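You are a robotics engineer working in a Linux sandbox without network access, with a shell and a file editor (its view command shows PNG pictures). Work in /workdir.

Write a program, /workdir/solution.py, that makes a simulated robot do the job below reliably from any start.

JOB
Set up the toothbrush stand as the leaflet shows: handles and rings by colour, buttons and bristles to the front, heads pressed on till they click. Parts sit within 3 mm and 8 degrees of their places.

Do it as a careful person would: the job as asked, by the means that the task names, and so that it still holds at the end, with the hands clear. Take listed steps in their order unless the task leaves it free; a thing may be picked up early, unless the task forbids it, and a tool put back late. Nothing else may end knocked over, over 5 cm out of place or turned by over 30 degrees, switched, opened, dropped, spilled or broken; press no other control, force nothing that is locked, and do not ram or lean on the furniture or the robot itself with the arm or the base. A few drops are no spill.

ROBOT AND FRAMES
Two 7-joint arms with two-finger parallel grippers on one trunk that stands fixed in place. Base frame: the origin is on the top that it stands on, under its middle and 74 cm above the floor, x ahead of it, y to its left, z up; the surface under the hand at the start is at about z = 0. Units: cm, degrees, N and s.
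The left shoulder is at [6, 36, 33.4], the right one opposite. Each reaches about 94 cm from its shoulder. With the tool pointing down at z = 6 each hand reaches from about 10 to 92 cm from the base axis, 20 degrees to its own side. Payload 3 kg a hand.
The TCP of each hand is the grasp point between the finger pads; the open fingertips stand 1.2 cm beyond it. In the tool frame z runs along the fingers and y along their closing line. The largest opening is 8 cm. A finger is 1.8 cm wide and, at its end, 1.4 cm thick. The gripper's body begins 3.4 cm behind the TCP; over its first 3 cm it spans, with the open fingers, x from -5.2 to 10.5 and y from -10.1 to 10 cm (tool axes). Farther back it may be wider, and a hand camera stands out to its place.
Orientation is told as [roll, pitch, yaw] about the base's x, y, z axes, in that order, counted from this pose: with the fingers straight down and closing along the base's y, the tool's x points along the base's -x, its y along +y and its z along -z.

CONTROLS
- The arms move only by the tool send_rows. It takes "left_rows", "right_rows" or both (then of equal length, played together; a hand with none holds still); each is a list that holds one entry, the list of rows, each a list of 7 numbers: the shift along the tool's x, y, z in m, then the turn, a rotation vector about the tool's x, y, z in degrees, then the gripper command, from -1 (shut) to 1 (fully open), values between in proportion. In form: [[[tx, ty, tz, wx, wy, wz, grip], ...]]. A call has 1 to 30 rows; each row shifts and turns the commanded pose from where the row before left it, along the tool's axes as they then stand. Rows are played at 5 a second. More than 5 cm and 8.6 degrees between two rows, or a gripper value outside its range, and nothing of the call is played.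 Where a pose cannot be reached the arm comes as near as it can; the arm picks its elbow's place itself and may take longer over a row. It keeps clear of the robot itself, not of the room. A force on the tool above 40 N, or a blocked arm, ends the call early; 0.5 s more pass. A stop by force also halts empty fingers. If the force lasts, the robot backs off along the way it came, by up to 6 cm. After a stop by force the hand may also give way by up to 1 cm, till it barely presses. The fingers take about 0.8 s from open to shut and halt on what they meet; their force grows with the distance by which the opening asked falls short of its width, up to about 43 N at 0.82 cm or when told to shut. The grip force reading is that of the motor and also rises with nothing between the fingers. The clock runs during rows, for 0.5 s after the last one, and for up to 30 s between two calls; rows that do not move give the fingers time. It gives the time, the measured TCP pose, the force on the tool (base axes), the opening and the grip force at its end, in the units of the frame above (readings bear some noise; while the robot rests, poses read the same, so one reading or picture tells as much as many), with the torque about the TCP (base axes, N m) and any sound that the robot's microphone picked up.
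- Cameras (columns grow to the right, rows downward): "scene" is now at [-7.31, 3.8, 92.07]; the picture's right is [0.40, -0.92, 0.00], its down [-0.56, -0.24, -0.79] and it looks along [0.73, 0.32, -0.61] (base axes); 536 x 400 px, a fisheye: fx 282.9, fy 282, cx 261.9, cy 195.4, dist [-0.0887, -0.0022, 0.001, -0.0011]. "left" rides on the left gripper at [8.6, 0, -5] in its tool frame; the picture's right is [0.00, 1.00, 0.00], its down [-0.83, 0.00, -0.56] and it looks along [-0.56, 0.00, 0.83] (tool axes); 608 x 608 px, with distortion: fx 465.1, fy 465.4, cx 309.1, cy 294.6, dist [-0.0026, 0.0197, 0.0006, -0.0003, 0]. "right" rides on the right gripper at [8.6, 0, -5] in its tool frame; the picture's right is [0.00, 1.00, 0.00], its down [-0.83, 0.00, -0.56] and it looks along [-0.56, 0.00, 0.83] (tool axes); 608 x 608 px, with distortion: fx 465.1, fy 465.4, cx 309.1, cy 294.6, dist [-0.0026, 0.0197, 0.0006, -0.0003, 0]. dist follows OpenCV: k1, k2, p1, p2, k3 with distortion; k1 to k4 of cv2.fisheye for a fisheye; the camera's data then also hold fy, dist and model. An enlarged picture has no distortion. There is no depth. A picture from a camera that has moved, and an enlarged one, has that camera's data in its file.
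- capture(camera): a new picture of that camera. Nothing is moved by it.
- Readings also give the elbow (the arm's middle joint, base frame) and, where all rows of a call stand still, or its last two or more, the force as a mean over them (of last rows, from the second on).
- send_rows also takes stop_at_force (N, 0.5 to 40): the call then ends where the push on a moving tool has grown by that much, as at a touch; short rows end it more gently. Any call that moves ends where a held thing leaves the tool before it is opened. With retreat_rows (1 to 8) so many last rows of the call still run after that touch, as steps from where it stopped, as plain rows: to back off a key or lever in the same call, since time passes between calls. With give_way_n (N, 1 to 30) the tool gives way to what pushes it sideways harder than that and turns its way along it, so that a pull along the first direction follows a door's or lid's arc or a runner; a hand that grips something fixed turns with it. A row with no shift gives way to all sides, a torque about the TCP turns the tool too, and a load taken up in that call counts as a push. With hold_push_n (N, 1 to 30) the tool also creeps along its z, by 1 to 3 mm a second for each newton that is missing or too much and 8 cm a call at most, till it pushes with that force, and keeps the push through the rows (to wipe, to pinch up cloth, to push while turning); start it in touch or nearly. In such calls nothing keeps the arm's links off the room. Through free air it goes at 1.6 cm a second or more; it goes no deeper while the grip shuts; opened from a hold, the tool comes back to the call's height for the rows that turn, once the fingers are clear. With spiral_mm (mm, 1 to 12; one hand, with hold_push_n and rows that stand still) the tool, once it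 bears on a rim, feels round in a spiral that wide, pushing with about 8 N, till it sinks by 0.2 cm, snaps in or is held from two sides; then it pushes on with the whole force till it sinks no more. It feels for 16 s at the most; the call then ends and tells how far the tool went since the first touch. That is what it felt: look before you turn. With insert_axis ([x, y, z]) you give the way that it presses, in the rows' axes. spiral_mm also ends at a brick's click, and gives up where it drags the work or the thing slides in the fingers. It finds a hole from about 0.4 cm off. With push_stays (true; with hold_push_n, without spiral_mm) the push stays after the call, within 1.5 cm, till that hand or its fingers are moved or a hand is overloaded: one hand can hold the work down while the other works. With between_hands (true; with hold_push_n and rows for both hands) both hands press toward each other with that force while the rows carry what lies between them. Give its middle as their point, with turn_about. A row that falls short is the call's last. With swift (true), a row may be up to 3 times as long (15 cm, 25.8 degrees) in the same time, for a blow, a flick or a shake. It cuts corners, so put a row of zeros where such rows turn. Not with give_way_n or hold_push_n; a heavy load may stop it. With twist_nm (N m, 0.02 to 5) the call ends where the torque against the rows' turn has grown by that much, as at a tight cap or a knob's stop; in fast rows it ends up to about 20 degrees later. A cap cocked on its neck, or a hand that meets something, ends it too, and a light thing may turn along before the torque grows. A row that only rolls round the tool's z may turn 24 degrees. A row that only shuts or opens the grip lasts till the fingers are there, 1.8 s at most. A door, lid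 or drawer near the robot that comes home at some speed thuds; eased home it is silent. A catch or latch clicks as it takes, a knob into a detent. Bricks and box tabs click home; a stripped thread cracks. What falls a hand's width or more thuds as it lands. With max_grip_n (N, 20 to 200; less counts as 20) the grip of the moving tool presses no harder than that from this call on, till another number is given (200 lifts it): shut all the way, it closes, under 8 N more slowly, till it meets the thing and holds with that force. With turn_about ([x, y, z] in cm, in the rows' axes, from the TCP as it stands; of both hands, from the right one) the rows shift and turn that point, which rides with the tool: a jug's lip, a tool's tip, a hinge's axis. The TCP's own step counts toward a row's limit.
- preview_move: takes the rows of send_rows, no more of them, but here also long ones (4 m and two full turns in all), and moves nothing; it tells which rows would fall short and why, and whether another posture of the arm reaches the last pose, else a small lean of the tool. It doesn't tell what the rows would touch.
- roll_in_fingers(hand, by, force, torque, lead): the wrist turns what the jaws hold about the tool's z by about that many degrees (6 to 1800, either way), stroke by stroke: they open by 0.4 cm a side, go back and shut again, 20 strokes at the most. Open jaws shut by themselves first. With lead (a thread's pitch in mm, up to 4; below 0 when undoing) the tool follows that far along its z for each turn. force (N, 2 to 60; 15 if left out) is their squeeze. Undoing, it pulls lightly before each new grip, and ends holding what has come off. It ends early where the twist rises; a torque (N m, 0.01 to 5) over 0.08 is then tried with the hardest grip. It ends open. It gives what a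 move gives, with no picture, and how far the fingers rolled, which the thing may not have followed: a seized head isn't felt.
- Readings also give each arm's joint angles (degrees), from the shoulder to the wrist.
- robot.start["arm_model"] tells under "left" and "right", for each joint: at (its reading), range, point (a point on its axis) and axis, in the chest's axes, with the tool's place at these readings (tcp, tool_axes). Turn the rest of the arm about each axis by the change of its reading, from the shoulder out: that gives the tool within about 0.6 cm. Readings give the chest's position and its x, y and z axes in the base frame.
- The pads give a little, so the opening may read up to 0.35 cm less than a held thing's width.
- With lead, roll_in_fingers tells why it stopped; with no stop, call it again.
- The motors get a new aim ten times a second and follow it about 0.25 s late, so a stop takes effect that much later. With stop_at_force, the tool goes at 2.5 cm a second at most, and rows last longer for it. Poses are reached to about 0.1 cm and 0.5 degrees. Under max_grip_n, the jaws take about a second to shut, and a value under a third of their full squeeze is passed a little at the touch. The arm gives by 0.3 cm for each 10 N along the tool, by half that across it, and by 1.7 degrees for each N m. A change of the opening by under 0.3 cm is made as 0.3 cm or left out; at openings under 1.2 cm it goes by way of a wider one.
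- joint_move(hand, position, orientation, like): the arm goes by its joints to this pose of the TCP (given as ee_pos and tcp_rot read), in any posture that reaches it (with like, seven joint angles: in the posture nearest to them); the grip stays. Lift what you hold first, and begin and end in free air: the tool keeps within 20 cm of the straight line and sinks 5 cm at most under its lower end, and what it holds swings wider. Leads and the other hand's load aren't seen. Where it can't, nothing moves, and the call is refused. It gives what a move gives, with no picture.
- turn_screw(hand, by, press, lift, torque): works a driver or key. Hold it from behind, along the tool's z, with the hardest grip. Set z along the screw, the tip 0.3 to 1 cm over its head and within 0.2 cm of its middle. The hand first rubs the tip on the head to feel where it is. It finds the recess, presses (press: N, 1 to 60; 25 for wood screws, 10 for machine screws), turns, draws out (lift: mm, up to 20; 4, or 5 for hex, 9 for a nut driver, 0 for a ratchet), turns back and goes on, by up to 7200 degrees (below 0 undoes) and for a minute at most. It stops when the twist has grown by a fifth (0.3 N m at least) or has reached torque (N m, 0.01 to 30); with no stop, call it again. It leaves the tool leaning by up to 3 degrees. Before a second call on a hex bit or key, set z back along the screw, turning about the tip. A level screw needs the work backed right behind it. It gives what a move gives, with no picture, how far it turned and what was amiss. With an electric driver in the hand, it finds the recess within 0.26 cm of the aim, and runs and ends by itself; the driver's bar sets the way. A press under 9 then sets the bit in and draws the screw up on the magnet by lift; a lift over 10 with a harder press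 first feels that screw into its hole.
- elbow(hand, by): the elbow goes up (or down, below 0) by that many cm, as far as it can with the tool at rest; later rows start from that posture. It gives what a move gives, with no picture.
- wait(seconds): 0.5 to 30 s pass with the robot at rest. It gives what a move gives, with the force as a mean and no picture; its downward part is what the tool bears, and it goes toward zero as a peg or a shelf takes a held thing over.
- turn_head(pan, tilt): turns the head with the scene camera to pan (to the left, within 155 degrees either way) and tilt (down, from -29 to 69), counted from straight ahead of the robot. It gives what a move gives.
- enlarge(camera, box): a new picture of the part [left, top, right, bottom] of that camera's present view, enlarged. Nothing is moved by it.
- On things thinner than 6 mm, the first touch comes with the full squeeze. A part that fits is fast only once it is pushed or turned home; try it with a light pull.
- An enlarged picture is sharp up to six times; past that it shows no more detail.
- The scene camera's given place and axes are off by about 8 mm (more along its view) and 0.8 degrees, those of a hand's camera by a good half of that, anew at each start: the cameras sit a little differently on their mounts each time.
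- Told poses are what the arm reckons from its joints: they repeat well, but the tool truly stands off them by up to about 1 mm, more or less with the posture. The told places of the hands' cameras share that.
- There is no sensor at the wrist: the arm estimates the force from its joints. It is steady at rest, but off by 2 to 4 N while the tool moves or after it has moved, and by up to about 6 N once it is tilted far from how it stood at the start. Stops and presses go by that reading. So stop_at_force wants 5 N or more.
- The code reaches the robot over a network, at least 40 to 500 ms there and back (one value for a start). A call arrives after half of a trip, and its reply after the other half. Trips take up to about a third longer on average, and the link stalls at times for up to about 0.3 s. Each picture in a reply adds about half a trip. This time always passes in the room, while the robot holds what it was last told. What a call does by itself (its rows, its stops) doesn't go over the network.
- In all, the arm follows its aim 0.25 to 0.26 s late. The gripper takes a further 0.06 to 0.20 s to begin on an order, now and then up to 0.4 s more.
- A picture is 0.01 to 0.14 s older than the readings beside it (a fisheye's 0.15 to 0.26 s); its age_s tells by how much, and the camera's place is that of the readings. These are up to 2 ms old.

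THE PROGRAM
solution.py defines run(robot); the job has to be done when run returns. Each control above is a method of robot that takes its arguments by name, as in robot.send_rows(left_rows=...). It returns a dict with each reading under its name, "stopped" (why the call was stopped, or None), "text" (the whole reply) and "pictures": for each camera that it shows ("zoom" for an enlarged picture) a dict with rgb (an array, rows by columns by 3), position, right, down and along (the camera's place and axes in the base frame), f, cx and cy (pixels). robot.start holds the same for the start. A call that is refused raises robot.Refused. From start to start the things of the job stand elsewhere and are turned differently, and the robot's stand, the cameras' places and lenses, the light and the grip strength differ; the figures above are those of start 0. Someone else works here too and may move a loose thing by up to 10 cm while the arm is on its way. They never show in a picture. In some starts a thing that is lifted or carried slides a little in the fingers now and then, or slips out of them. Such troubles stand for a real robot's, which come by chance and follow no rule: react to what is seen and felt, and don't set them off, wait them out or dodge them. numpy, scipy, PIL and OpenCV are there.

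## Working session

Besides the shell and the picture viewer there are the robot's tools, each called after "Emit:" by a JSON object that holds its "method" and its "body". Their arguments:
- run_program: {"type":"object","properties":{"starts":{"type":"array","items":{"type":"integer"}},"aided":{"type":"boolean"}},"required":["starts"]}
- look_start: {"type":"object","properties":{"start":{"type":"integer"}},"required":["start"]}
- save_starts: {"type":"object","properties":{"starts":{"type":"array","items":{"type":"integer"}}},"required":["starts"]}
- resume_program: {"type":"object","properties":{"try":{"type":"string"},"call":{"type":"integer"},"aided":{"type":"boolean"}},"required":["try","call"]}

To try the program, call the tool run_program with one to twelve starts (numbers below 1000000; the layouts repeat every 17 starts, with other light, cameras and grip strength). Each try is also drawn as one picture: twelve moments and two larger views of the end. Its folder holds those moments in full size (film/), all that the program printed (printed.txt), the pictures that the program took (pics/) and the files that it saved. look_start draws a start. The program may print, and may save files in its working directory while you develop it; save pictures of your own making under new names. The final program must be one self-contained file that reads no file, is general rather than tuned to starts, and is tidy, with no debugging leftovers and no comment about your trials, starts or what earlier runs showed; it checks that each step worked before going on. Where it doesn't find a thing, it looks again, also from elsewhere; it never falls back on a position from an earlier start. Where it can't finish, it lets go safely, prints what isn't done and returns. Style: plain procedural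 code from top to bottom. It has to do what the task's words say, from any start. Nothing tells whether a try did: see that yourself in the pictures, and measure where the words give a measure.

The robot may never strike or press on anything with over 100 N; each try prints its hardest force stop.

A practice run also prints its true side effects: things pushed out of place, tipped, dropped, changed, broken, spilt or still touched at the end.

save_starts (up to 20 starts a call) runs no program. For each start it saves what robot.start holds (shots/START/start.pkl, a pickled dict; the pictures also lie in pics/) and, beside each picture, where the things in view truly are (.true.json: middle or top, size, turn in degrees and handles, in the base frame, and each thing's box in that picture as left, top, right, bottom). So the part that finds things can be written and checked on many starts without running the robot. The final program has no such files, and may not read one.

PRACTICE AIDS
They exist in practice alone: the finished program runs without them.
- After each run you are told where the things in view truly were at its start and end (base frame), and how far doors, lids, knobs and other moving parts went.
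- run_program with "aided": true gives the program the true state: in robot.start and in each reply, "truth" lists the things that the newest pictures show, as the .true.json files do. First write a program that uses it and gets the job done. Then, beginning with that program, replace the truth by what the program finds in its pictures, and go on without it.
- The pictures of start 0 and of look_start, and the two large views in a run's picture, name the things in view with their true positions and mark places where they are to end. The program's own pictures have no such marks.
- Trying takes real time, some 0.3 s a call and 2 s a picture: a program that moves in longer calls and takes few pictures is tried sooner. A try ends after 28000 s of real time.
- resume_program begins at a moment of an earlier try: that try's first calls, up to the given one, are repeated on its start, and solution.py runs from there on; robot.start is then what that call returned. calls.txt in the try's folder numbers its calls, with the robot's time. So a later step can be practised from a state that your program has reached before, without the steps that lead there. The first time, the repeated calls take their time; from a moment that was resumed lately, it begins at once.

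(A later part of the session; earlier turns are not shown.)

```bash
cd /workdir; cat src/g_job.py; cat dev/trace.py dev/off.py dev/sum.sh dev/ed.py dev/tsurvey.py
```

```text
# ------------------------------------------------------------------ choosing a grip

def carrier_of(job, part):
    """The handle that a ring, a head or a cover goes onto; None for the other parts."""
    if 'seat' not in KINDS[part['kind']]:
        return None
    return next(each for each in job['parts'] if each['kind'] == 'handle' and each['socket'] == part['socket'])


def placed_under(job, part):
    return [each for each in job['parts'] if each['socket'] == part['socket'] and each['placed']]


def seat_of(job, part, stand):
    """The part's pose in its place."""
    handle = carrier_of(job, part)
    if handle is None:
        return stand @ frame((*SOCKETS[part['socket']][0], 0))
    seat = handle['pose'] @ frame(UP * KINDS[part['kind']]['seat'])
    return seat @ frame(turn=UP * (front_of(job) - heading(seat[:3, 0])))


def grip_width(part, side):
    return 1.6 if part['kind'] == 'floss' and side % 180 else KINDS[part['kind']]['width']


def raised(tool, pose, by):
    """The tool's pose, drawn back along the axis of a standing part or up from a fallen one."""
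    return moved(tool, by * (UP if is_fallen(pose) else pose[:3, 2]))


def over(part, grip, pose):
    """The tool's pose with the fingertips just above the part, where its camera sees all of it."""
    tool = pose @ grip
    return raised(tool, pose, columns_of(part['model'], pose)[:, 2].max() - tool[2, 3] + 2.9)


def crowding(job, tool, pose, opening, columns):
    """The cost of how near the hand comes to things as it comes in to a part with this pose."""
    points = hand_points(opening)
    if ground_clearance(job, carry(tool, points)) < -0.3:
        return np.inf
    room = min(clearance(job, carry(raised(tool, pose, rise), points), columns) for rise in (0, 2, 4))
    return np.inf if room < 0.25 else 3 * max(1.2 - room, 0)


def can_reach(job, hand, tool, known):
    """Whether the hand can take this pose and rise from it. The answers are kept in known."""
    key = hand, tool.round(3).tobytes()
    if key not in known:
        stations = [moved(tool, 11 * UP), tool]
        known[key] = is_easy(job, hand, stations) and in_reach(job, hand, stations)
    return known[key]


def ranked(job, part, options):
    """Plans for either hand from (cost, plan), best first; grips that have failed come later."""
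    plans = []
    for cost, plan in options:
        for hand, sign in HANDS.items():
            failures = sum(hand == old['hand'] and is_near(plan['grip'], old['grip'], 0.3, 20) for old in part['failed'])
            crossing = -sign * part['pose'][1, 3] / 25 + 0.5 * (hand != job['hand'])
            plans.append((cost + crossing + 2 * failures, dict(plan, hand=hand)))
    return [plan for cost, plan in sorted(plans, key=lambda each: each[0]) if cost < np.inf]


def turn_cost(kind, turn):
    """The cost of setting a part down turned from its front."""
    if turn % (180 if kind == 'floss' else 360) == 0 or kind in ('cup', 'timer', 'ring', 'cover'):
        return 0
    return 4 if kind in ('pump', 'pot') else np.inf


def standing_grips(job, part, seat):
    """Ways to take a standing part to its seat: the grip in the part's frame, its width and the turn on the seat."""
    kind, options = part['kind'], []
    around_part, around_seat = obstacles(job, part), obstacles(job, part, *placed_under(job, part))
    sides = range(-180, 180, 90 if kind == 'floss' else 15)
    askew = 1 / 30 if kind in ('handle', 'head') else 1 / 90
    for rank, height in enumerate(KINDS[kind]['grips']):
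        for tilt in (0,) if kind == 'ring' else (0, 15, 25, 35):
            grips = {side: attitude(side, tilt, UP * height) for side in sides}
            take, leave = ({side: abs(side) * askew + crowding(job, pose @ grips[side], pose,
                                                               grip_width(part, side) + spare, columns)
                            for side in sides}
                           for pose, spare, columns in ((part['pose'], 2, around_part), (seat, 1.2, around_seat)))
            costs = ((a, b, take[a] + leave[b] + turn_cost(kind, b - a)) for a in sides for b in sides)
            options += [(cost + 0.6 * rank + tilt / 10,
                         dict(grip=grips[a], width=grip_width(part, a), turn=frame(turn=UP * (b - a)), spot=None))
                        for a, b, cost in costs if cost < np.inf]
    return ranked(job, part, options)


def fallen_grips(job, part):
    """Ways to take a fallen part across its axis, with the fingertips just clear of the floor."""
    pose, model, options = part['pose'], part['model'], []
    upper = heading(pose[2, :2])
    if part['kind'] == 'floss':
        upper = 90 * round(upper / 90)
    width, columns = grip_width(part, upper), obstacles(job, part)
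    heights = KINDS[part['kind']]['grips']
    for height in (heights[0] - 0.4, *heights):
        for side, sign in ((upper, 1), (upper + 180, -1)):
            for tilt in range(30, 95, 5):
                tool = pose @ attitude(side, sign * tilt, UP * height)
                lift = max(0.1 - ground_clearance(job, carry(tool, hand_points(width + 2))), 0)
                grip = inverse(pose) @ moved(tool, UP * lift)
                depth = carry(inverse(grip), model['discs'][:, :3])[:, 2] - model['discs'][:, 3] * np.sin(np.radians(tilt))
                if lift < 1.1 and depth.min() > -3.1:
                    cost = crowding(job, pose @ grip, pose, width + 2, columns) + 2 * lift + abs(tilt - 45) / 15
                    options.append((cost + (sign < 0), dict(grip=grip, width=width)))
    return ranked(job, part, options)


def free_spots(job, part, near):
    """Places on the tray with room round them; the best ones first."""
    spots, columns = tiles(job), obstacles(job, part)
    off_plate = (abs(carry(inverse(job['stand']), spots)[:, :2]) - PLATE_HALF).max(1)
    room = np.minimum((length(spots[:, None, :2] - columns[:, :2]) - columns[:, 3]).min(1), off_plate + 1)
    costs = np.maximum(8 - room, 0) + length(spots - near) / 15
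    usable = (room > part['model']['radius'] + 2) & (off_tray(job, spots) < -part['model']['radius'] - 1)
    return spots[usable][np.argsort(costs[usable])][:12]


def find_spot(job, part, plan, near, lying, known):
    """A free pose, standing or lying, in which the hand can leave the part with this grip; or None."""
    hand, grip, columns = plan['hand'], plan['grip'], obstacles(job, part)
    rest = resting(part['model'], lying * 90, heading(-grip[:2, 2]))
    for spot in free_spots(job, part, near):
        for wrist in (-150, -120, -180, -90, -60, -30, 0, 30, 60, 90):
            side = bearing(hand, spot) + 180 + HANDS[hand] * wrist
            pose = frame(spot, UP * (side - split_turn(hand, rest @ grip)[0])) @ rest
            if (crowding(job, pose @ grip, pose, plan['width'] + 1.2, columns) < 1
                    and ground_clearance(job, carry(pose @ grip, hand_points(plan['width']))) > (0 if lying else 0.3)
                    and not overlaps(part['model'], pose, solids(job, part), 1.5)
                    and can_reach(job, hand, pose @ grip, known)):
                return pose
    return None


def make_plan(job, part):
    """The best hand and grip for the part; None if there is none.

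    A standing part goes to its seat. A fallen one is stood on a free spot, or else laid there for a better grip.
    """
    pose, known = part['pose'], {}
    if not is_fallen(pose):
        seat = seat_of(job, part, job['stand'])
        return next((plan for plan in standing_grips(job, part, seat)
                     if all(can_reach(job, plan['hand'], end @ plan['grip'], known)
                            for end in (pose, seat @ plan['turn']))), None)
    plans = [plan for plan in fallen_grips(job, part) if is_easy(job, plan['hand'], [pose @ plan['grip']])]
    for lying in (False, True):
        for plan in plans:
            spot = find_spot(job, part, plan, pose[:3, 3], lying, known)
            if spot is not None and can_reach(job, plan['hand'], pose @ plan['grip'], known):
                return dict(plan, spot=spot)
    return None


# ------------------------------------------------------------------ moving one part

# Shifts along the tool's x and y with which a part is tried in its place, one after the other.
FEELING = ((0, 0), (0, 0), (0.2, 0), (-0.2, 0), (0, 0.2), (0, -0.2), (0.4, 0), (-0.4, 0))


def holds(job, plan):
    return opening_of(job, plan['hand']) > 0.45 * plan['width']


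def back_off(job, hand):
    move(job, hand, moved(job['aim'][hand], 6 * UP), 1.5)


def pick(job, part, plan):
    """Looks at the part from just above, grips it and lifts it. Tells whether it is in the hand."""
    hand, planned = plan['hand'], part['pose']
    set_fingers(job, hand, plan['width'] + 2)
    for _ in range(3):
        before = part['pose']
        if travel(job, hand, over(part, plan['grip'], before)):
            part['failed'].append(plan)
            back_off(job, hand)
            return False
        views = [look(job, hand)]
        pose, rating = measure(job, part, views, before, hand)
        if not is_convincing(part, rating):
            lose(part, before)
            return False
        pose = part['pose'] = pose if is_fallen(pose) else facing(job, part, views, pose)
        if not is_near(pose, planned, 1.5, 12):
            return False
        if is_near(pose, before, 0.5, 12):
            break
    move_exactly(job, hand, over(part, plan['grip'], pose))
    blocked = move(job, hand, pose @ plan['grip'], 0.5, stop_at_force=8)
    blocked = blocked and not is_near(tool_pose(job, hand), pose @ plan['grip'], 0.4, 3)
    rating = locate([look(job, hand)], part['model'], pose, (0.1, 0.1, 0.05, 0.3, 0.3, 0.01),
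                    (0.2, 0.2, 0.1, 1, 1, 0.01), pose, solids(job, part))[1]
    if not blocked and rating > 0.25:
        set_fingers(job, hand, 0)
        if abs(opening_of(job, hand) + 0.08 - plan['width']) < 0.5:
            part['held'] = inverse(plan['grip'])
            if not move(job, hand, raised(job['aim'][hand], pose, 3.2), 0.8) and holds(job, plan):
                part.update(pose=None, placed=False)
                return True
        set_fingers(job, hand, plan['width'] + 2)
    part['failed'].append(plan)
    move(job, hand, raised(job['aim'][hand], pose, 7), 1.5)
    lose(part, pose)
    return False


def measure_held(job, part, plan, view, doubt):
    """Notes how the part sits in the fingers; they centre it, but it may have slid down or swung between them."""
    tool, model = tool_pose(job, plan['hand']), part['model']
    expected, turn = tool @ part['held'], 1.0 if part['kind'] == 'floss' else 0.01
    spreads = (0.06, 0.08, 0.06, 1.0, 0.4, turn), (0.15, 0.1, 0.5, 1.2, 2.5, turn)
    pose, rating = locate([view], model, expected, *spreads, tool, doubt=doubt)
    if rating < 0.2:
        swings = changes_of(grid([0], [0], np.arange(0, 2, 0.2), [0], span(100, 2), [0]), tool)
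        expected = swings[np.argmax([rate([view], model, swing @ expected, stride=2)[0] for swing in swings])] @ expected
        pose, rating = locate([view], model, expected, *spreads, tool, doubt=doubt)
        rating -= 0.2
    if rating > 0.25 and difference(pose, expected, tool)[2] > -0.3:
        part['held'] = inverse(tool) @ pose


def measure_seat(job, part, hand, view):
    """The seat's pose as this view shows it."""
    handle, stand, below = carrier_of(job, part), job['stands'][hand], placed_under(job, part)
    held = [(part['model'], tool_pose(job, hand) @ part['held'])]
    if handle is None:
        stand = fit([view], SHAPES['stand'], stand, stand, (0.1, 0.1, 0.06, 0.05, 0.05, 0.1),
                    seat_of(job, part, stand), things(job) + held)
    else:
        stack = [dict(body, pose=frame(UP * KINDS[each['kind']].get('seat', 0)) @ body['pose'])
                 for each in below for body in each['model']['bodies']]
        pose, rating = locate([view], shape(20, 1.35, stack), seat_of(job, handle, stand),
                              (0.1, 0.1, 0.05, 0.3, 0.3, 0.01), (0.15, 0.15, 0.08, 2, 2, 0.01),
                              others=solids(job, *below) + held)
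        if rating > 0.35:
            handle['pose'] = pose
    return seat_of(job, part, stand)


def line_up(job, part, plan, height, doubt=0.02):
    """Holds the part at this height over its seat or spot, lined up by eye. Gives the pose to go to, or None."""
    hand, goal = plan['hand'], plan['spot']
    if goal is None:
        goal = seat_of(job, part, job['stands'][hand]) @ plan['turn']
    for _ in range(5):
        hover, aim = raised(goal @ inverse(part['held']), goal, height), job['aim'][hand]
        there = is_near(moved(aim, UP * (hover[2, 3] - aim[2, 3])), hover, 2, 12)
        stopped = move_exactly(job, hand, hover, 1.5) if there else travel(job, hand, hover, part)
        if not holds(job, plan):
            return None
        if stopped:
            continue
        view = look(job, hand)
        measure_held(job, part, plan, view, doubt)
        if not is_near(inverse(part['held']), plan['grip'], 2, 12):
            return None
        if plan['spot'] is None:
            goal = measure_seat(job, part, hand, view) @ plan['turn']
        if is_near(raised(goal @ inverse(part['held']), goal, height), hover, 0.35, 2.5):
            return goal
    return None


def press_home(job, hand):
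    """Pushes a head down till it clicks."""
    for force in (27, 30):
        if play(job, hand, [job['aim'][hand]] * 14, hold_push_n=force):
            return False
        pressed = tool_pose(job, hand)
        job['aim'][hand] = moved(pressed, -ARM_GIVE * force * UP)
        move(job, hand, pressed, 0.4)
        if 'snap' in job['heard'] or 'click' in job['heard']:
            return True
    return False


def insert(job, part, plan):
    """Lowers the held part into its place, feeling round where it catches. Gives its pose once it is home."""
    hand, kind = plan['hand'], part['kind']
    entry = KINDS[kind]['entry']
    past_bristles = 0.25 * direction(front_of(job)) * (kind == 'cover')
    for tries, shift in enumerate(FEELING):
        seat = line_up(job, part, plan, entry + 2.1, 0.005 if tries else 0.02)
        if seat is None:
            return None
        target = seat @ inverse(part['held'])
        target = moved(target, target[:3, :2] @ shift * (1, 1, 0))
        if move_exactly(job, hand, moved(raised(target, seat, entry + 1.0), past_bristles), 1.0):
            continue
        job['heard'] = ''
        move(job, hand, raised(target, seat, -0.05), 0.35, stop_at_force=7)
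        gap = tool_pose(job, hand)[2, 3] - target[2, 3]
        if not holds(job, plan):
            return None
        if gap < 1.4 and press_home(job, hand) if kind == 'head' else gap < np.clip(entry - 1, 0.3, 2.5):
            return seat
        move(job, hand, raised(job['aim'][hand], seat, entry + 1 - gap), 0.6)
    return None


def release(job, part, plan, pose):
    """Lets go of the part and rises to where the camera sees all of it."""
< truncated lines 310-387 >
...d):
            return False
        views += overview(job, hand)
    job['stand'][:3, 3] = np.mean([stand[:3, 3] for stand in job['stands'].values()], axis=0)
    survey(job, views)
    return True


def set_up(job):
    """Works through the leaflet's steps, always at the first that isn't done, and ends with a look at the whole."""
    while True:
        if all(part['placed'] for part in job['parts']):
            sides = front_of(job) + np.array([-35, 35, 180])
            recheck(job, look_from(job, job['hand'], moved(job['stand'], 8 * UP)[:3, 3], sides, 32))
        part = next((each for each in job['parts'] if not each['placed']), None)
        if part is None or part['tries'] == 14 or not place(job, part):
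            return
        part['tries'] += 1


def run(robot):
    job = dict(robot=robot, reading=robot.start, heard='', hand='left', stand=None, stands={}, mount={}, balance={},
               holders=[], strays=[], parts=[new_part(*step) for step in STEPS])
    job['aim'] = {hand: tool_pose(job, hand) for hand in HANDS}
    job['opening'] = dict.fromkeys(HANDS, 8.0)
    for hand in HANDS:
        park(job, hand)
    if find_everything(job):
        set_up(job)
    else:
        print('The stand could not be found and measured.')
    for hand in HANDS:
        park(job, hand)
    undone = [part['name'] for part in job['parts'] if not part['placed']]
    print('Not done: ' + ', '.join(undone) if undone else 'The stand is set up.')




# ---- development tracing (not part of the final program)
import builtins, time, pickle, traceback
LOG = open('log.txt', 'w')
J = {}
def log(*a): builtins.print('%6.1f' % (J['job']['reading']['clock'] if J else 0), *a, file=LOG, flush=True)
def pr(p): return 'None' if p is None else '%s y%.1f l%.1f' % (np.round(p[:3, 3], 2).tolist(), heading(p[:3, 0]), lean_of(p))
def wrapf(name, after=None, before=None):
    f = globals()[name]
    def g(*a, **k):
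        if before: before(*a, **k)
        t = time.process_time(); r = f(*a, **k); J['dt'] = time.process_time() - t
        if after: after(r, *a, **k)
        return r
    globals()[name] = g
def _play(r, job, hand, poses, **o):
    R = job['reading']; e = tool_pose(job, hand)[:3, 3] - poses[-1][:3, 3]
    if r or o or R.get('heard') or length(e) > .4:
        log('    mv', hand[0], np.round(poses[-1][:3, 3], 2).tolist(), 'err', np.round(e, 2).tolist(), 'F', R[hand + '_force'], 'w', R[hand + '_grip_width'], np.round(R[hand + '_joint angles']).astype(int).tolist(), list(o), (r or '')[:90], R.get('heard', ''))
    if R[hand + '_joint angles'][6] < -198 or R[hand + '_joint angles'][6] > 108: log('    J7', R[hand + '_joint angles'])
wrapf('play', _play, lambda job, *a, **k: J.update(job=job))
def truths(job):
    t = J.get('truth') or []
    return t['things'] if isinstance(t, dict) else t
NAMES = dict(cup='cup', floss='floss', pump='pump', pot='pot', timer='timer', handle='handle', ring='ring', head='head', cover='cover')
def tr(job, p, pose):
    c = carry(pose, UP * p['model']['height'] / 2)
    L = [t for t in truths(job) if p['kind'] in t['name'] and 'centre' in t]
    if not L: return ''
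    t = min(L, key=lambda t: length(np.array(t['centre']) - c))
    if p['kind'] == 'head' and length(np.array(t['centre']) - c) > 4: return ''
    d = np.array(t['centre']) - c - (.13 * pose[:3, 0] if p['kind'] == 'head' else 0)
    return ' | T %s y%s l%s%s' % (np.round(d, 1).tolist(), t.get('yaw'), t.get('tilt'), ' <<<' if length(d) > .3 or abs(t.get('tilt', 0) - lean_of(pose)) > 3 else '')
def _look(v, job, hand):
    J['n'] = J.get('n', 0) + 1
    J.setdefault('looks', []).append(dict(hand=hand, tool=tool_pose(job, hand), w=opening_of(job, hand), told=v['told'], mount=job['mount'].get(hand), bal=job['balance'].get(hand, 1.0), stand=job['stands'].get(hand), truth=truths(job), holders=[(m['radius'], q) for m, q in job['holders']], parts=[(p['name'], p['pose'], p['held'], p['placed']) for p in job['parts']]))
    pickle.dump(J['looks'], open('looks.pkl', 'wb'))
wrapf('look', _look)
wrapf('spot_the_stand', lambda r, job: log('scene', pr(r)))
wrapf('calibrate', lambda r, *a: log('cal', np.round(r[0][:3, 3], 2), np.round(rotation_of(r[0]), 2), pr(r[1]), round(r[2], 2)))
wrapf('look_at', lambda r, job, hand, *a, **k: r is None and log('  look_at FAILED', hand, a))
wrapf('in_reach', lambda r, job, hand, s: r or log('  not in reach', hand, pr(s[-1])))
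wrapf('survey', lambda r, job, v: log('survey %.0fs' % J['dt'], '; '.join(p['name'] + ' ' + pr(p['pose']) for p in job['parts'])))
wrapf('search', lambda r, job, p: log('  SEARCH', p['name'], pr(p['pose']), '%.0fs' % J['dt']))
wrapf('place', lambda r, job, p: r or log('FAILED', p['name']), lambda job, p: log('==', p['name'], 'AGAIN' * (p['tries'] > 0)))
wrapf('make_plan', lambda r, job, p: log('  plan', r and (r['hand'], 'side', round(heading(r['grip'][:3, 0])), 'tilt', round(180 - lean_of(r['grip'])), 'at', np.round(r['grip'][:3, 3], 2).tolist(), ('turn', round(heading(r['turn'][:3, 0]))) if r['spot'] is None else ('spot', pr(r['spot']))), '%.1fs' % J['dt']))
_locate = locate
def locate(views, model, expected, *a, **k):
    r = _locate(views, model, expected, *a, **k); J['loc'] = r; J['exp'] = expected
    return r
wrapf('find_button', lambda r, *a: J.update(front=r))
wrapf('find_bristles', lambda r, *a: J.update(front=r))
wrapf('facing', lambda r, job, p, v, pose: p['kind'] in ('handle', 'head') and len(v) == 1 and log('  front', J['front'], '->', pr(r)))
def fr(p): return ''
wrapf('measure', lambda r, job, p, v, g, hand=None: hand and log('  look#%d' % J['n'], pr(r[0]), '%.2f' % r[1] + tr(job, p, r[0])))
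def _fingers(job, hand, w):
    if w == 0: log('  pre#%d' % J['n'], np.round(J['loc'][0][:3, 3] - J['exp'][:3, 3], 2).tolist(), '%.2f' % J['loc'][1])
wrapf('set_fingers', None, _fingers)
wrapf('pick', lambda r, job, p, plan: log('  pick', r, 'w', opening_of(job, plan['hand'])))
def _held(r, job, p, plan, v, doubt):
    d = inverse(plan['grip']); t = p['held'] @ inverse(d)
    log('  held#%d' % J['n'], np.round(t[:3, 3], 2).tolist(), np.round(rotation_of(t), 1).tolist(), '%.2f' % J['loc'][1], 'w', opening_of(job, plan['hand']), tr(job, p, tool_pose(job, plan['hand']) @ p['held']))
wrapf('measure_held', _held)
wrapf('measure_seat', lambda r, job, p, *a: log('  seat', pr(r), ('%.2f hy %.1f' % (J['loc'][1], heading(J['loc'][0][:3, 0]))) if carrier_of(job, p) else ''))
wrapf('set_down', None, lambda job, p, plan: log('  SET DOWN', p['name']))
wrapf('lose', None, lambda p, near: log('  LOSE', p['name'], '%.2f' % J['loc'][1]))
wrapf('recheck', lambda r, job, v: log('  recheck #%d' % J['n'], len(v), 'views'))
wrapf('find_fallen', lambda r, job, v, p, m, lean: log('  fallen?', p['name'], lean, pr(p['pose']), '%.0fs' % J['dt'], '' if p['pose'] is None else tr(job, p, p['pose'])))
wrapf('check_seated', lambda r, job, p, hand, seat: log('  check#%d' % J['n'], p['placed'], np.round(J['loc'][0][:3, 3] - seat[:3, 3], 2).tolist(), 'yaw %.1f lean %.1f' % (heading((inverse(seat) @ (J['loc'][0] if p['pose'] is None else p['pose']))[:3, 0]), lean_of(J['loc'][0])), '%.2f' % J['loc'][1] + tr(job, p, J['loc'][0])))
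_run = run
def run(robot):
    class Spy:
        def __getattr__(s, n): return getattr(robot, n)
        def capture(s, **k):
            r = robot.capture(**k); J['truth'] = r.get('truth'); return r
    try: _run(Spy())
    except Exception:
        log(traceback.format_exc()); raise
    log('end')
# offline helpers around src/*
import glob,json,sys,os,pickle,time
exec(''.join(open(f).read() for f in sorted(glob.glob('/workdir/src/*.py'))))
def loadp(f):
    p=json.load(open(f[:-4]+'.json'));p['rgb']=cv2.imread(f)[:,:,::-1].copy();return p
CAMINTOOL=np.eye(4);CAMINTOOL[:3,:3]=np.array([[0,1,0],[-.829,0,-.559],[-.559,0,.829]]).T
def tool_of(p,hand):
    told=np.eye(4);told[:3]=np.array([p[k] for k in ('right','down','along','position')]).T
    C=CAMINTOOL.copy();C[:3,3]=[8.62,.01,-5.10] if hand=='left' else [8.61,.02,-4.96]
    return told@inverse(C)
def loadv(f,mount=None,opening=8,bal=1.0):
    p=loadp(f);hand='left' if 'left' in f else 'right' if 'right' in f else None
    v=make_view(p,mount,bal,tool_of(p,hand) if hand else None,opening);v['file']=f;v['tool']=tool_of(p,hand) if hand else None;return v
def draw(v,items,s=2,crop=True,gain=1.3,size=None):
    im=np.clip((v['tone']-25)*gain,0,255);im=(im*(.6+.4*v['flow'][...,2:])).astype(np.uint8)
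    P=[]
    for it in items:
        X,n=visible_edges(v,it[0],it[1],it[2] if len(it)>2 else ());P.append(project(v,X))
    A=np.vstack(P) if P else np.zeros((0,2));x0=y0=0
    if crop and len(A):
        x0,y0=np.clip(A.min(0)-15,0,590).astype(int);x1,y1=np.clip(A.max(0)+15,18,607).astype(int);im=im[y0:max(y1,y0+8),x0:max(x1,x0+8)]
    if size: s=size/max(im.shape[:2])
    im=cv2.resize(im,None,fx=s,fy=s,interpolation=cv2.INTER_CUBIC)
    for q in (A-(x0,y0)+.5)*s-.5:
        if abs(q).max()<5000: cv2.circle(im,tuple(int(round(a*8)) for a in q),8,(255,255,0),-1,cv2.LINE_AA,3)
    return im[::-1,::-1].copy()
def sheet(ims,f,width=1900):
    rows=[[]]
    for i in ims:
        if sum(j.shape[1]+3 for j in rows[-1])+i.shape[1]>width and rows[-1]: rows.append([])
        rows[-1].append(i)
    R=[]
    for r in rows:
        h=max(i.shape[0] for i in r);a=np.concatenate([np.pad(i,((0,h-i.shape[0]+3),(0,3),(0,0))) for i in r],1);R.append(a)
    w=max(a.shape[1] for a in R)
    cv2.imwrite(f,np.concatenate([np.pad(a,((0,0),(0,w-a.shape[1]),(0,0))) for a in R])[:,:,::-1])
def pr(p): return '%s yaw %.1f lean %.1f'%(np.round(p[:3,3],2).tolist(),heading(p[:3,0]),lean_of(p))
M0={'left':frame([-0.29,0.324,0.023],[-0.176,0.133,0.159]),'right':frame([0.187,-0.457,-0.811],[0.298,0.044,0.333])}
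CAL=pickle.load(open('/workdir/dev/cal.pkl','rb'))
SRC=[('cup',41.6,24),('cup',41.6,35),('floss',60.6,-3),('pump',61.6,35),('pot',60.6,8),('timer',60.6,17),('green handle',41.6,-18.5),('red handle',41.6,-25.5),('blue handle',41.6,-32.5),('red ring',60.1,-18),('blue ring',60.1,-24.5),('green ring',60.1,-31),('head',51.6,-18),('head',51.6,-24.5),('head',51.6,-31),('cover',52.6,23),('cover',52.6,29.8),('cover',52.6,36.6)]
DST=[(-3.6,-10.5,0),(-3.6,-3,0),(-3.6,10.8,0),(-3.6,4.2,0),(2.6,11.5,0),(2.6,6.4,0),(2.6,-5,0),(2.6,-11,0),(2.6,1,0),(2.6,-11,12.4),(2.6,1,12.4),(2.6,-5,12.4),(2.6,-11,13.2),(2.6,-5,13.2),(2.6,1,13.2),(2.6,-11,11.2),(2.6,-5,11.2),(2.6,1,11.2)]
WID=[5.6,5.6,4.2,3.6,3.2,2.1,2.7,2.7,2.7,2,2,2,1.4,1.4,1.4,2.9,2.9,2.9];GZ=[7.4,7.4,4,11,5.7,7.9,12,12,12,1.35,1.35,1.35,3.9,3.9,3.9,9.3,9.3,9.3]
def srcposes(st): return [(k,st@frame([x-46.1,y-2,-1.4])) for k,x,y in SRC]
def hand_of(f): return 'left' if 'left' in f else 'right'

def runlooks(d):
    """list of (view, record) lazily: returns function n->(view,rec), n counted from 1"""
    L=pickle.load(open(d+'/looks.pkl','rb'))
    fs=[f for f in sorted(glob.glob(d+'/pics/*.png'),key=lambda f:int(os.path.basename(f).split('_')[0])) if ('left' in f or 'right' in f) and not os.path.basename(f).startswith('000')]
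    def get(n):
        r=L[n-1];f=fs[n-1];v=make_view(loadp(f),r['mount'],r['bal'],r['tool'],r['w']);v['file']=f;return v,r
    get.n=len(L);get.fs=fs
    return get
def model_of(name):
    return SHAPES.get(name,SHAPES.get(name.split()[-1]))
def others_of(r,*skip): return [(model_of(n),p) for n,p,h,pl in r['parts'] if p is not None and n not in skip]
class FakeRobot:
    def __init__(s,n=0): s.start=pickle.load(open('/workdir/shots/%d/start.pkl'%n,'rb'))
    def preview_move(s,**k): return dict(text='ok')
def job_of(r,n=0):
    rb=FakeRobot(n)
    job=dict(robot=rb,reading=rb.start,heard='',hand='left',stand=r['stand'],stands={h:r['stand'] for h in HANDS},mount={},balance={},holders=[(post(1.3 if a>1.3 else .7,a),q) for a,q in r.get('holders',[])],strays=[],parts=[new_part(*s) for s in STEPS])
    for p,(nm,pose,held,pl) in zip(job['parts'],r['parts']): p.update(pose=pose,held=held,placed=pl)
    job['aim']={h:attitude(0,0,(42,62*s,40)) for h,s in HANDS.items()};job['opening']=dict.fromkeys(HANDS,8.)
    return job
def part_of(job,name): return next(p for p in job['parts'] if p['name']==name)
#!/bin/bash
# sum.sh run  -> anomalies only
for d in /workdir/runs/$1_*; do echo "#### $(basename $d) $(tail -1 $d/log.txt) $(cat $d/printed.txt 2>/dev/null | tail -1 | cut -c1-150)"
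awk '/ == /{p=$3" "$4} /<<<|False|FAILED|SEARCH|None|Error|Traceback|J7|thud|left the tool|NOTE/{print p": "$0}' $d/log.txt | cut -c1-${2:-200} | head -${3:-14}; done
def sub(f,a,b):
    f='/workdir/'+f;s=open(f).read();assert s.count(a)==1,(f,a,s.count(a));open(f,'w').write(s.replace(a,b))
def cut(f,a,b,new):
    f='/workdir/'+f;s=open(f).read();i=s.index(a);j=s.index(b,i+1) if b else len(s);open(f,'w').write(s[:i]+new+s[j:])
A,B,C,D,E,F,G,T=['src/%s.py'%n for n in 'a_maths b_shapes c_vision d_find e_arms f_survey g_job'.split()]+['dev/trace.py']
exec(open('/workdir/dev/off.py').read())
import multiprocessing as mp
cv2.setNumThreads(1)
def data(d):
    if '/011_' in d:
        s=int(d.split('start')[1]);views=[]
        for h in ('right','left'):
            fs=sorted(glob.glob(d+'/pics/*_%s.png'%h))[1:];mount,st=CAL[(s,h)]
            bal=white_balance([loadv(f,mount) for f in fs[:5]],st);views+=[loadv(f,mount,8,bal) for f in fs[5:]]
        return views,job_of(dict(stand=st,parts=[]))
    g=runlooks(d);L=pickle.load(open(d+'/looks.pkl','rb'))
    ns=[n+1 for n,r in enumerate(L) if r['mount'] is not None and all(p[1] is None for p in r['parts'])]
    return [g(n)[0] for n in ns],job_of(dict(stand=L[ns[-1]-1]['stand'],parts=[]))
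def one(d):
    global measure
    views,job=data(d);truth=srcposes(job['stand']);log=[];m0=measure
    def measure(job,part,views,guess,hand=None):
        r=m0(job,part,views,guess,hand);log.append((part,r,overlaps(part['model'],r[0],things(job))));return r
    t=time.process_time();survey(job,views);t=time.process_time()-t;measure=m0
    def err(p,pose): return min(length(q[:2,3]-pose[:2,3]) for k,q in truth if k in (p['name'],p['kind']))
    o='%s %.0fs'%(d[-14:],t)
    for grp in (('cup','floss','pump','pot','timer','handle','ring'),('head',),('cover',)):
        tr=[r[1] for p,r,ov in log if p['kind'] in grp and any(q['pose'] is not None and q['model'] is p['model'] and length(q['pose'][:3,3]-r[0][:3,3])<.02 for q in job['parts'])]
        fa=[r[1] for p,r,ov in log if p['kind'] in grp and err(p,r[0])>2 and not ov]
        o+=' | %s true %.2f false %.2f'%(grp[0],min(tr or [0]),max(fa or [0]))
    for p in job['parts']:
        if p['pose'] is None or err(p,p['pose'])>.3 or lean_of(p['pose'])>2 or (p['kind'] in ('handle','head','floss') and abs(wrap(heading(p['pose'][:3,0])-front_of(job),180 if p['kind']=='floss' else 360))>4): o+='\n     BAD %s %s'%(p['name'],p['pose'] is not None and pr(p['pose']))
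    return o
if __name__=='__main__':
    ds=[d for a in sys.argv[1:] for d in sorted(glob.glob('runs/'+a))]
    with mp.Pool(2) as P:
        for o in P.imap(one,ds): print(o,flush=True)
```

```bash
cd /workdir; sed -n 300,400p src/g_job.py; cat build.sh
```

```text
        if not holds(job, plan):
            return None
        if gap < 1.4 and press_home(job, hand) if kind == 'head' else gap < np.clip(entry - 1, 0.3, 2.5):
            return seat
        move(job, hand, raised(job['aim'][hand], seat, entry + 1 - gap), 0.6)
    return None


def release(job, part, plan, pose):
    """Lets go of the part and rises to where the camera sees all of it."""
    hand = plan['hand']
    set_fingers(job, hand, plan['width'] + 1.2)
    if not is_near(tool_pose(job, hand), job['aim'][hand], 0.2, 1):
        job['aim'][hand] = tool_pose(job, hand)
    move(job, hand, over(part, inverse(pose) @ job['aim'][hand], pose), 1.2)
    part.update(pose=pose, held=None)


def set_down(job, part, plan):
    """Leaves the held part on a free spot of the tray, from where it can be taken anew."""
    hand = plan['hand']
    for lying in (False, False, True):
        if plan['spot'] is None:
            plan['grip'] = inverse(part['held'])
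            plan['spot'] = find_spot(job, part, plan, job['aim'][hand][:3, 3], lying, {})
        spot = None if plan['spot'] is None else line_up(job, part, plan, 2.5)
        if spot is not None:
            move(job, hand, moved(spot @ inverse(part['held']), -0.8 * UP), 0.2, stop_at_force=5)
            release(job, part, plan, spot)
        if part['held'] is None or not holds(job, plan):
            return
        plan['spot'] = None
    move(job, hand, moved(job['aim'][hand], -UP * job['aim'][hand][2, 3]), 0.35, stop_at_force=6)


def check_seated(job, part, hand, seat):
    """Measures the part at its place, and notes whether it sits there as it should."""
    views, kind = [look(job, hand)], part['kind']
    if kind == 'handle' and not faces(views[0], seat):
        views += look_from(job, hand, carry(seat, 7 * UP), [front_of(job)], 22)
    turn = 3 if kind == 'floss' else 0.01
    pose, rating = locate(views, part['model'], seat, (0.12, 0.12, 0.06, 0.4, 0.4, turn), (0.3, 0.3, 0.5, 3, 3, turn),
                          others=solids(job, part))
    if rating < 0.25:
        lose(part, seat)
        return
    pose = facing(job, part, views, pose)
    miss = inverse(seat) @ pose
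    askew = kind == 'handle' and abs(heading(miss[:3, 0])) > 4
    part.update(pose=pose, placed=kind == 'head' or (length(miss[:3, 3]) < 0.35 and lean_of(miss) < 5 and not askew))


def place(job, part):
    """One try at getting a part into its place, or at standing it up. Tells whether it is worth another."""
    if part['pose'] is None and not search(job, part):
        return False
    plan = make_plan(job, part)
    if plan is None:
        return False
    hand = job['hand'] = plan['hand']
    if not pick(job, part, plan):
        return True
    seat = insert(job, part, plan) if plan['spot'] is None else None
    if seat is not None:
        release(job, part, plan, seat)
        check_seated(job, part, hand, seat)
    elif holds(job, plan):
        set_down(job, part, plan)
    if part['held'] is not None:
        lose(part, tool_pose(job, hand))
        set_fingers(job, hand, plan['width'] + 2)
        back_off(job, hand)
    return True


# ------------------------------------------------------------------ the job

def new_part(kind, socket):
    name = socket + ' ' + kind if socket in COLOURS else socket
    return dict(name=name, kind=kind, socket=socket, model=SHAPES.get(name, SHAPES.get(kind)),
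                pose=None, held=None, near=None, placed=False, failed=[], tries=0)


def find_everything(job):
    """Finds the stand, measures both hands' cameras on it and finds the parts. Tells whether the stand was found."""
    job['stand'], views = spot_the_stand(job), []
    for hand in ('right', 'left'):
        if job['stand'] is None or not calibrate_hand(job, hand):
            return False
        views += overview(job, hand)
    job['stand'][:3, 3] = np.mean([stand[:3, 3] for stand in job['stands'].values()], axis=0)
    survey(job, views)
    return True


def set_up(job):
    """Works through the leaflet's steps, always at the first that isn't done, and ends with a look at the whole."""
    while True:
        if all(part['placed'] for part in job['parts']):
            sides = front_of(job) + np.array([-35, 35, 180])
            recheck(job, look_from(job, job['hand'], moved(job['stand'], 8 * UP)[:3, 3], sides, 32))
#!/bin/bash
# build.sh [dev files...]  -> solution.py
cd /workdir; cat src/*.py "$@" > solution.py; python -m py_compile solution.py && wc -l solution.py
```

Emit:
{"method": "run_program", "body": {"starts": [14,10], "aided": true}}

```text
start 14: the program ran to its end; ended at 1058 s after 562 calls; force stops 0; side effects: none; picture: runs/017_start14/film.png
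truly, at the start (base frame, cm): toothbrush handle middle [18.5, -12.1, 8.4], turned 45.0 degrees; travel cover middle [60.5, 14.4, 5.9], turned 45.0 degrees; toothbrush handle middle [23.4, -7.1, 8.4], turned 45.0 degrees; travel cover middle [65.3, 19.2, 5.9], turned 45.0 degrees; toothbrush handle middle [13.5, -17.0, 8.4], turned 45.0 degrees; travel cover middle [70.2, 24.0, 5.9], turned 45.0 degrees; rinsing cup middle [53.5, 22.9, 5.2], turned 45.0 degrees; rinsing cup middle [61.2, 30.7, 5.2], turned 45.0 degrees; toothpaste pump middle [75.4, 16.5, 7.7], turned 45.0 degrees; sand timer middle [61.9, 4.5, 5.2], turned 45.0 degrees; dental pick pot middle [55.6, -1.9, 4.1], turned 45.0 degrees; floss case middle [47.8, -9.6, 3.2], turned 45.0 degrees; brush head middle [21.7, -23.1, 4.4], turned 45.0 degrees; toothbrush leaflet middle [28.8, 31.4, 13.3], turned 53.0 degrees; teal t-shirt middle [77.2, 41.1, 3.2], its own corners (two of the hem, then the upper outer ends) [[82.5, 47.0, 0.1], [78.0, 41.3, 0.1], [66.8, 44.6, 0.1], [86.6, 39.5, 0.1]], the middle of its top edge [69.7, 36.8, 0.5], 21% lying open; toothbrush stand middle [41.1, 4.2, 2.8], turned 45.0 degrees
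truly, at the end (base frame, cm): toothbrush handle middle [35.2, -5.5, 9.8], turned 44.0 degrees; marker ring middle [35.2, -5.5, 15.1], turned 45.0 degrees; travel cover middle [43.7, 3.0, 18.5], turned 60.0 degrees; toothbrush handle middle [39.4, -1.2, 9.8], turned 45.0 degrees; marker ring middle [39.4, -1.2, 15.1], turned 45.0 degrees; travel cover middle [39.4, -1.1, 18.5], turned 60.0 degrees; toothbrush handle middle [43.7, 3.0, 9.8], turned 43.0 degrees; marker ring middle [43.6, 3.0, 15.1], turned 44.0 degrees; travel cover middle [35.2, -5.6, 18.5], turned 15.0 degrees; rinsing cup middle [31.1, -0.7, 6.6], turned 45.0 degrees; rinsing cup middle [36.5, 4.6, 6.6], turned 45.0 degrees; toothpaste pump middle [41.5, 9.6, 9.1], turned 45.0 degrees; sand timer middle [47.4, 6.9, 6.6], turned 90.0 degrees; dental pick pot middle [51.1, 10.4, 5.5], turned 45.0 degrees; floss case middle [46.2, 14.2, 4.6], turned -135.0 degrees; brush head middle [35.3, -5.6, 19.0], turned 45.0 degrees
Not done: red ring, green ring, blue ring, green head

start 10: the program ran to its end; ended at 999 s after 586 calls; force stops 0; side effects: none; picture: runs/017_start10/film.png
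truly, at the start (base frame, cm): toothbrush handle middle [41.6, -15.5, 8.4], turned 90.0 degrees; marker ring middle [60.1, -8.0, 1.3], turned 90.0 degrees; travel cover middle [52.6, 33.0, 5.9], turned 90.0 degrees; toothbrush handle middle [41.6, -8.5, 8.4], turned 90.0 degrees; marker ring middle [60.1, -21.0, 1.3], turned 90.0 degrees; travel cover middle [52.6, 39.8, 5.9], turned 90.0 degrees; toothbrush handle middle [41.6, -22.5, 8.4], turned 90.0 degrees; marker ring middle [60.1, -14.5, 1.3], turned 90.0 degrees; travel cover middle [52.6, 46.6, 5.9], turned 90.0 degrees; rinsing cup middle [41.6, 34.0, 5.2], turned 90.0 degrees; rinsing cup middle [41.6, 45.0, 5.2], turned 90.0 degrees; toothpaste pump middle [61.6, 45.0, 7.7], turned 90.0 degrees; sand timer middle [60.6, 27.0, 5.2], turned 90.0 degrees; dental pick pot middle [60.6, 18.0, 4.1], turned 90.0 degrees; floss case middle [60.6, 7.0, 3.2], turned 90.0 degrees; brush head middle [51.7, -21.0, 4.4], turned 90.0 degrees
truly, at the end (base frame, cm): toothbrush handle middle [48.8, 1.0, 9.8], turned 92.0 degrees; marker ring middle [48.8, 1.0, 15.1], turned 89.0 degrees; travel cover middle [48.8, 7.0, 18.5], turned 105.0 degrees; toothbrush handle middle [48.8, 7.0, 9.8], turned 89.0 degrees; marker ring middle [48.7, 7.0, 15.1], turned 90.0 degrees; travel cover middle [48.7, 13.0, 18.5], turned 135.0 degrees; toothbrush handle middle [48.8, 13.0, 9.8], turned 90.0 degrees; marker ring middle [48.7, 13.0, 15.1], turned 90.0 degrees; travel cover middle [48.8, 1.0, 18.5], turned 60.0 degrees; rinsing cup middle [42.5, 1.5, 6.6], turned 75.0 degrees; rinsing cup middle [42.5, 9.0, 6.6], turned 121.0 degrees; toothpaste pump middle [42.5, 16.3, 9.1], turned 90.0 degrees; sand timer middle [48.7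, 18.4, 6.6], turned 150.0 degrees; dental pick pot middle [48.7, 23.5, 5.5], turned 90.0 degrees; floss case middle [42.6, 22.8, 4.6], turned 90.0 degrees; brush head middle [48.9, 7.0, 19.0], turned 90.0 degrees
Not done: red handle, blue handle, green ring, blue ring
```

```bash
cd /workdir; for s in 14 10; do echo "### $s"; grep -n -E "AGAIN|LOSE|SEARCH|recheck|fallen|<<<|False|short|FAILED|SET DOWN|thud|survey" runs/017_start$s/log.txt | cut -c1-200 | head -50; done
```

```text
### 14
6: 115.1 survey 20s first cup [53.54, 22.91, 0.99] y-45.0 l0.1; second cup [61.27, 30.73, 0.92] y-45.0 l0.1; floss [47.84, -9.66, 0.86] y-45.5 l0.0; pump [75.46, 16.52, 0.91] y-45.0 l0.1; pot [55.63, 
177: 699.2     mv r [46.0, -68.0, 40.0] err [0.12, -0.22, -0.81] F [-0.7, 1.4, -2.6] w 2.48 [-63, -8, 23, 118, 4, 70, -92] [] the arm fell short 
210: 835.0   LOSE red ring 0.25
211: 835.0   LOSE green ring 0.21
212: 835.0   LOSE blue ring 0.21
213: 835.0   recheck #91 3 views
214: 835.0 == red ring AGAIN
215: 860.7   recheck #94 3 views
216: 860.7   fallen? red ring 90 None 11s 
217: 860.7   fallen? green ring 90 [36.87, 1.34, 3.25] y-172.6 l93.6 12s  | T [2.8, -2.3, 11.9] y45.0 l0 <<<
218: 860.7   fallen? blue ring 90 [43.23, 11.58, 0.92] y-80.8 l90.6 7s  | T [-0.0, -8.6, 14.2] y44.0 l0 <<<
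219: 860.7   fallen? red ring 60 None 9s 
220: 860.7   fallen? red ring 25 None 9s 
221: 911.6   recheck #97 3 views
222: 911.6   fallen? red ring 90 None 9s 
223: 911.6   fallen? red ring 60 None 7s 
224: 911.6   fallen? red ring 25 None 8s 
225: 960.1   recheck #100 3 views
226: 960.1   fallen? red ring 90 None 6s 
227: 960.1   fallen? red ring 60 None 5s 
228: 960.1   fallen? red ring 25 None 5s 
229: 995.6   LOSE blue ring 0.00
230: 995.6   LOSE green head 0.13
231: 995.6   recheck #103 3 views
232: 995.6   fallen? red ring 90 None 7s 
233: 995.6   fallen? blue ring 90 None 11s 
234: 995.6   fallen? green head 90 [29.97, 2.0, 0.91] y-140.5 l74.8 35s 
235: 995.6   fallen? red ring 60 None 6s 
236: 995.6   fallen? blue ring 60 None 9s 
237: 995.6   fallen? red ring 25 None 6s 
238: 995.6   fallen? blue ring 25 None 9s 
239:1047.2   recheck #106 3 views
240:1047.2   fallen? red ring 90 None 1s 
241:1047.2   fallen? blue ring 90 None 0s 
242:1047.2   fallen? red ring 60 None 1s 
243:1047.2   fallen? blue ring 60 None 0s 
244:1047.2   fallen? red ring 25 None 1s 
245:1047.2   fallen? blue ring 25 None 0s 
246:1047.2   SEARCH red ring None 195s
247:1047.2 FAILED red ring
### 10
6: 104.9 survey 19s first cup [41.56, 33.99, 0.87] y-0.0 l0.1; second cup [41.57, 45.02, 0.86] y-0.0 l0.1; floss [60.55, 6.99, 0.8] y0.8 l0.1; pump [61.61, 45.01, 0.77] y-0.0 l0.0; pot [60.58, 18.01, 
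13: 145.6   LOSE first cup 0.77
14: 145.6   pick False w 7.64
15: 145.6 == first cup AGAIN
16: 160.0   recheck #21 3 views
17: 160.0   SEARCH first cup [40.99, 36.31, 0.9] y-0.0 l0.0 2s
219: 757.3   LOSE green ring 0.25
220: 757.3   LOSE blue ring 0.18
221: 757.3   recheck #96 3 views
222: 757.3 == green ring AGAIN
223: 781.8   recheck #99 3 views
224: 781.8   fallen? green ring 90 None 10s 
225: 781.8   fallen? blue ring 90 None 11s 
226: 781.8   fallen? green ring 60 None 8s 
227: 781.8   fallen? blue ring 60 None 9s 
228: 781.8   fallen? green ring 25 None 8s 
229: 781.8   fallen? blue ring 25 None 8s 
230: 831.5   recheck #102 3 views
231: 831.5   fallen? green ring 90 None 12s 
232: 831.5   fallen? blue ring 90 None 10s 
233: 831.5   fallen? green ring 60 None 9s 
234: 831.5   fallen? blue ring 60 None 8s 
235: 831.5   fallen? green ring 25 None 8s 
236: 831.5   fallen? blue ring 25 None 8s 
237: 881.8   LOSE red handle 0.09
238: 881.8   recheck #105 3 views
239: 881.8   fallen? red handle 90 None 6s 
240: 881.8   fallen? green ring 90 None 9s 
241: 881.8   fallen? blue ring 90 None 10s 
242: 881.8   fallen? red handle 60 None 9s 
243: 881.8   fallen? green ring 60 None 7s 
244: 881.8   fallen? blue ring 60 None 8s 
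245: 881.8   fallen? red handle 25 None 8s 
246: 881.8   fallen? green ring 25 None 7s 
247: 881.8   fallen? blue ring 25 None 8s 
250: 934.6   recheck #108 3 views
251: 934.6   fallen? red handle 90 None 19s 
252: 934.6   fallen? green ring 90 None 0s 
253: 934.6   fallen? blue ring 90 None 0s 
254: 934.6   fallen? red handle 60 None 19s 
255: 934.6   fallen? green ring 60 None 0s 
256: 934.6   fallen? blue ring 60 None 0s 
257: 934.6   fallen? red handle 25 None 18s 
258: 934.6   fallen? green ring 25 None 0s 
259: 934.6   fallen? blue ring 25 None 0s 
260: 989.4   LOSE blue handle 0.00
261: 989.4   recheck #111 3 views
262: 989.4   fallen? red handle 90 None 1s 
263: 989.4   fallen? blue handle 90 None 0s 
264: 989.4   fallen? green ring 90 None 0s 
```

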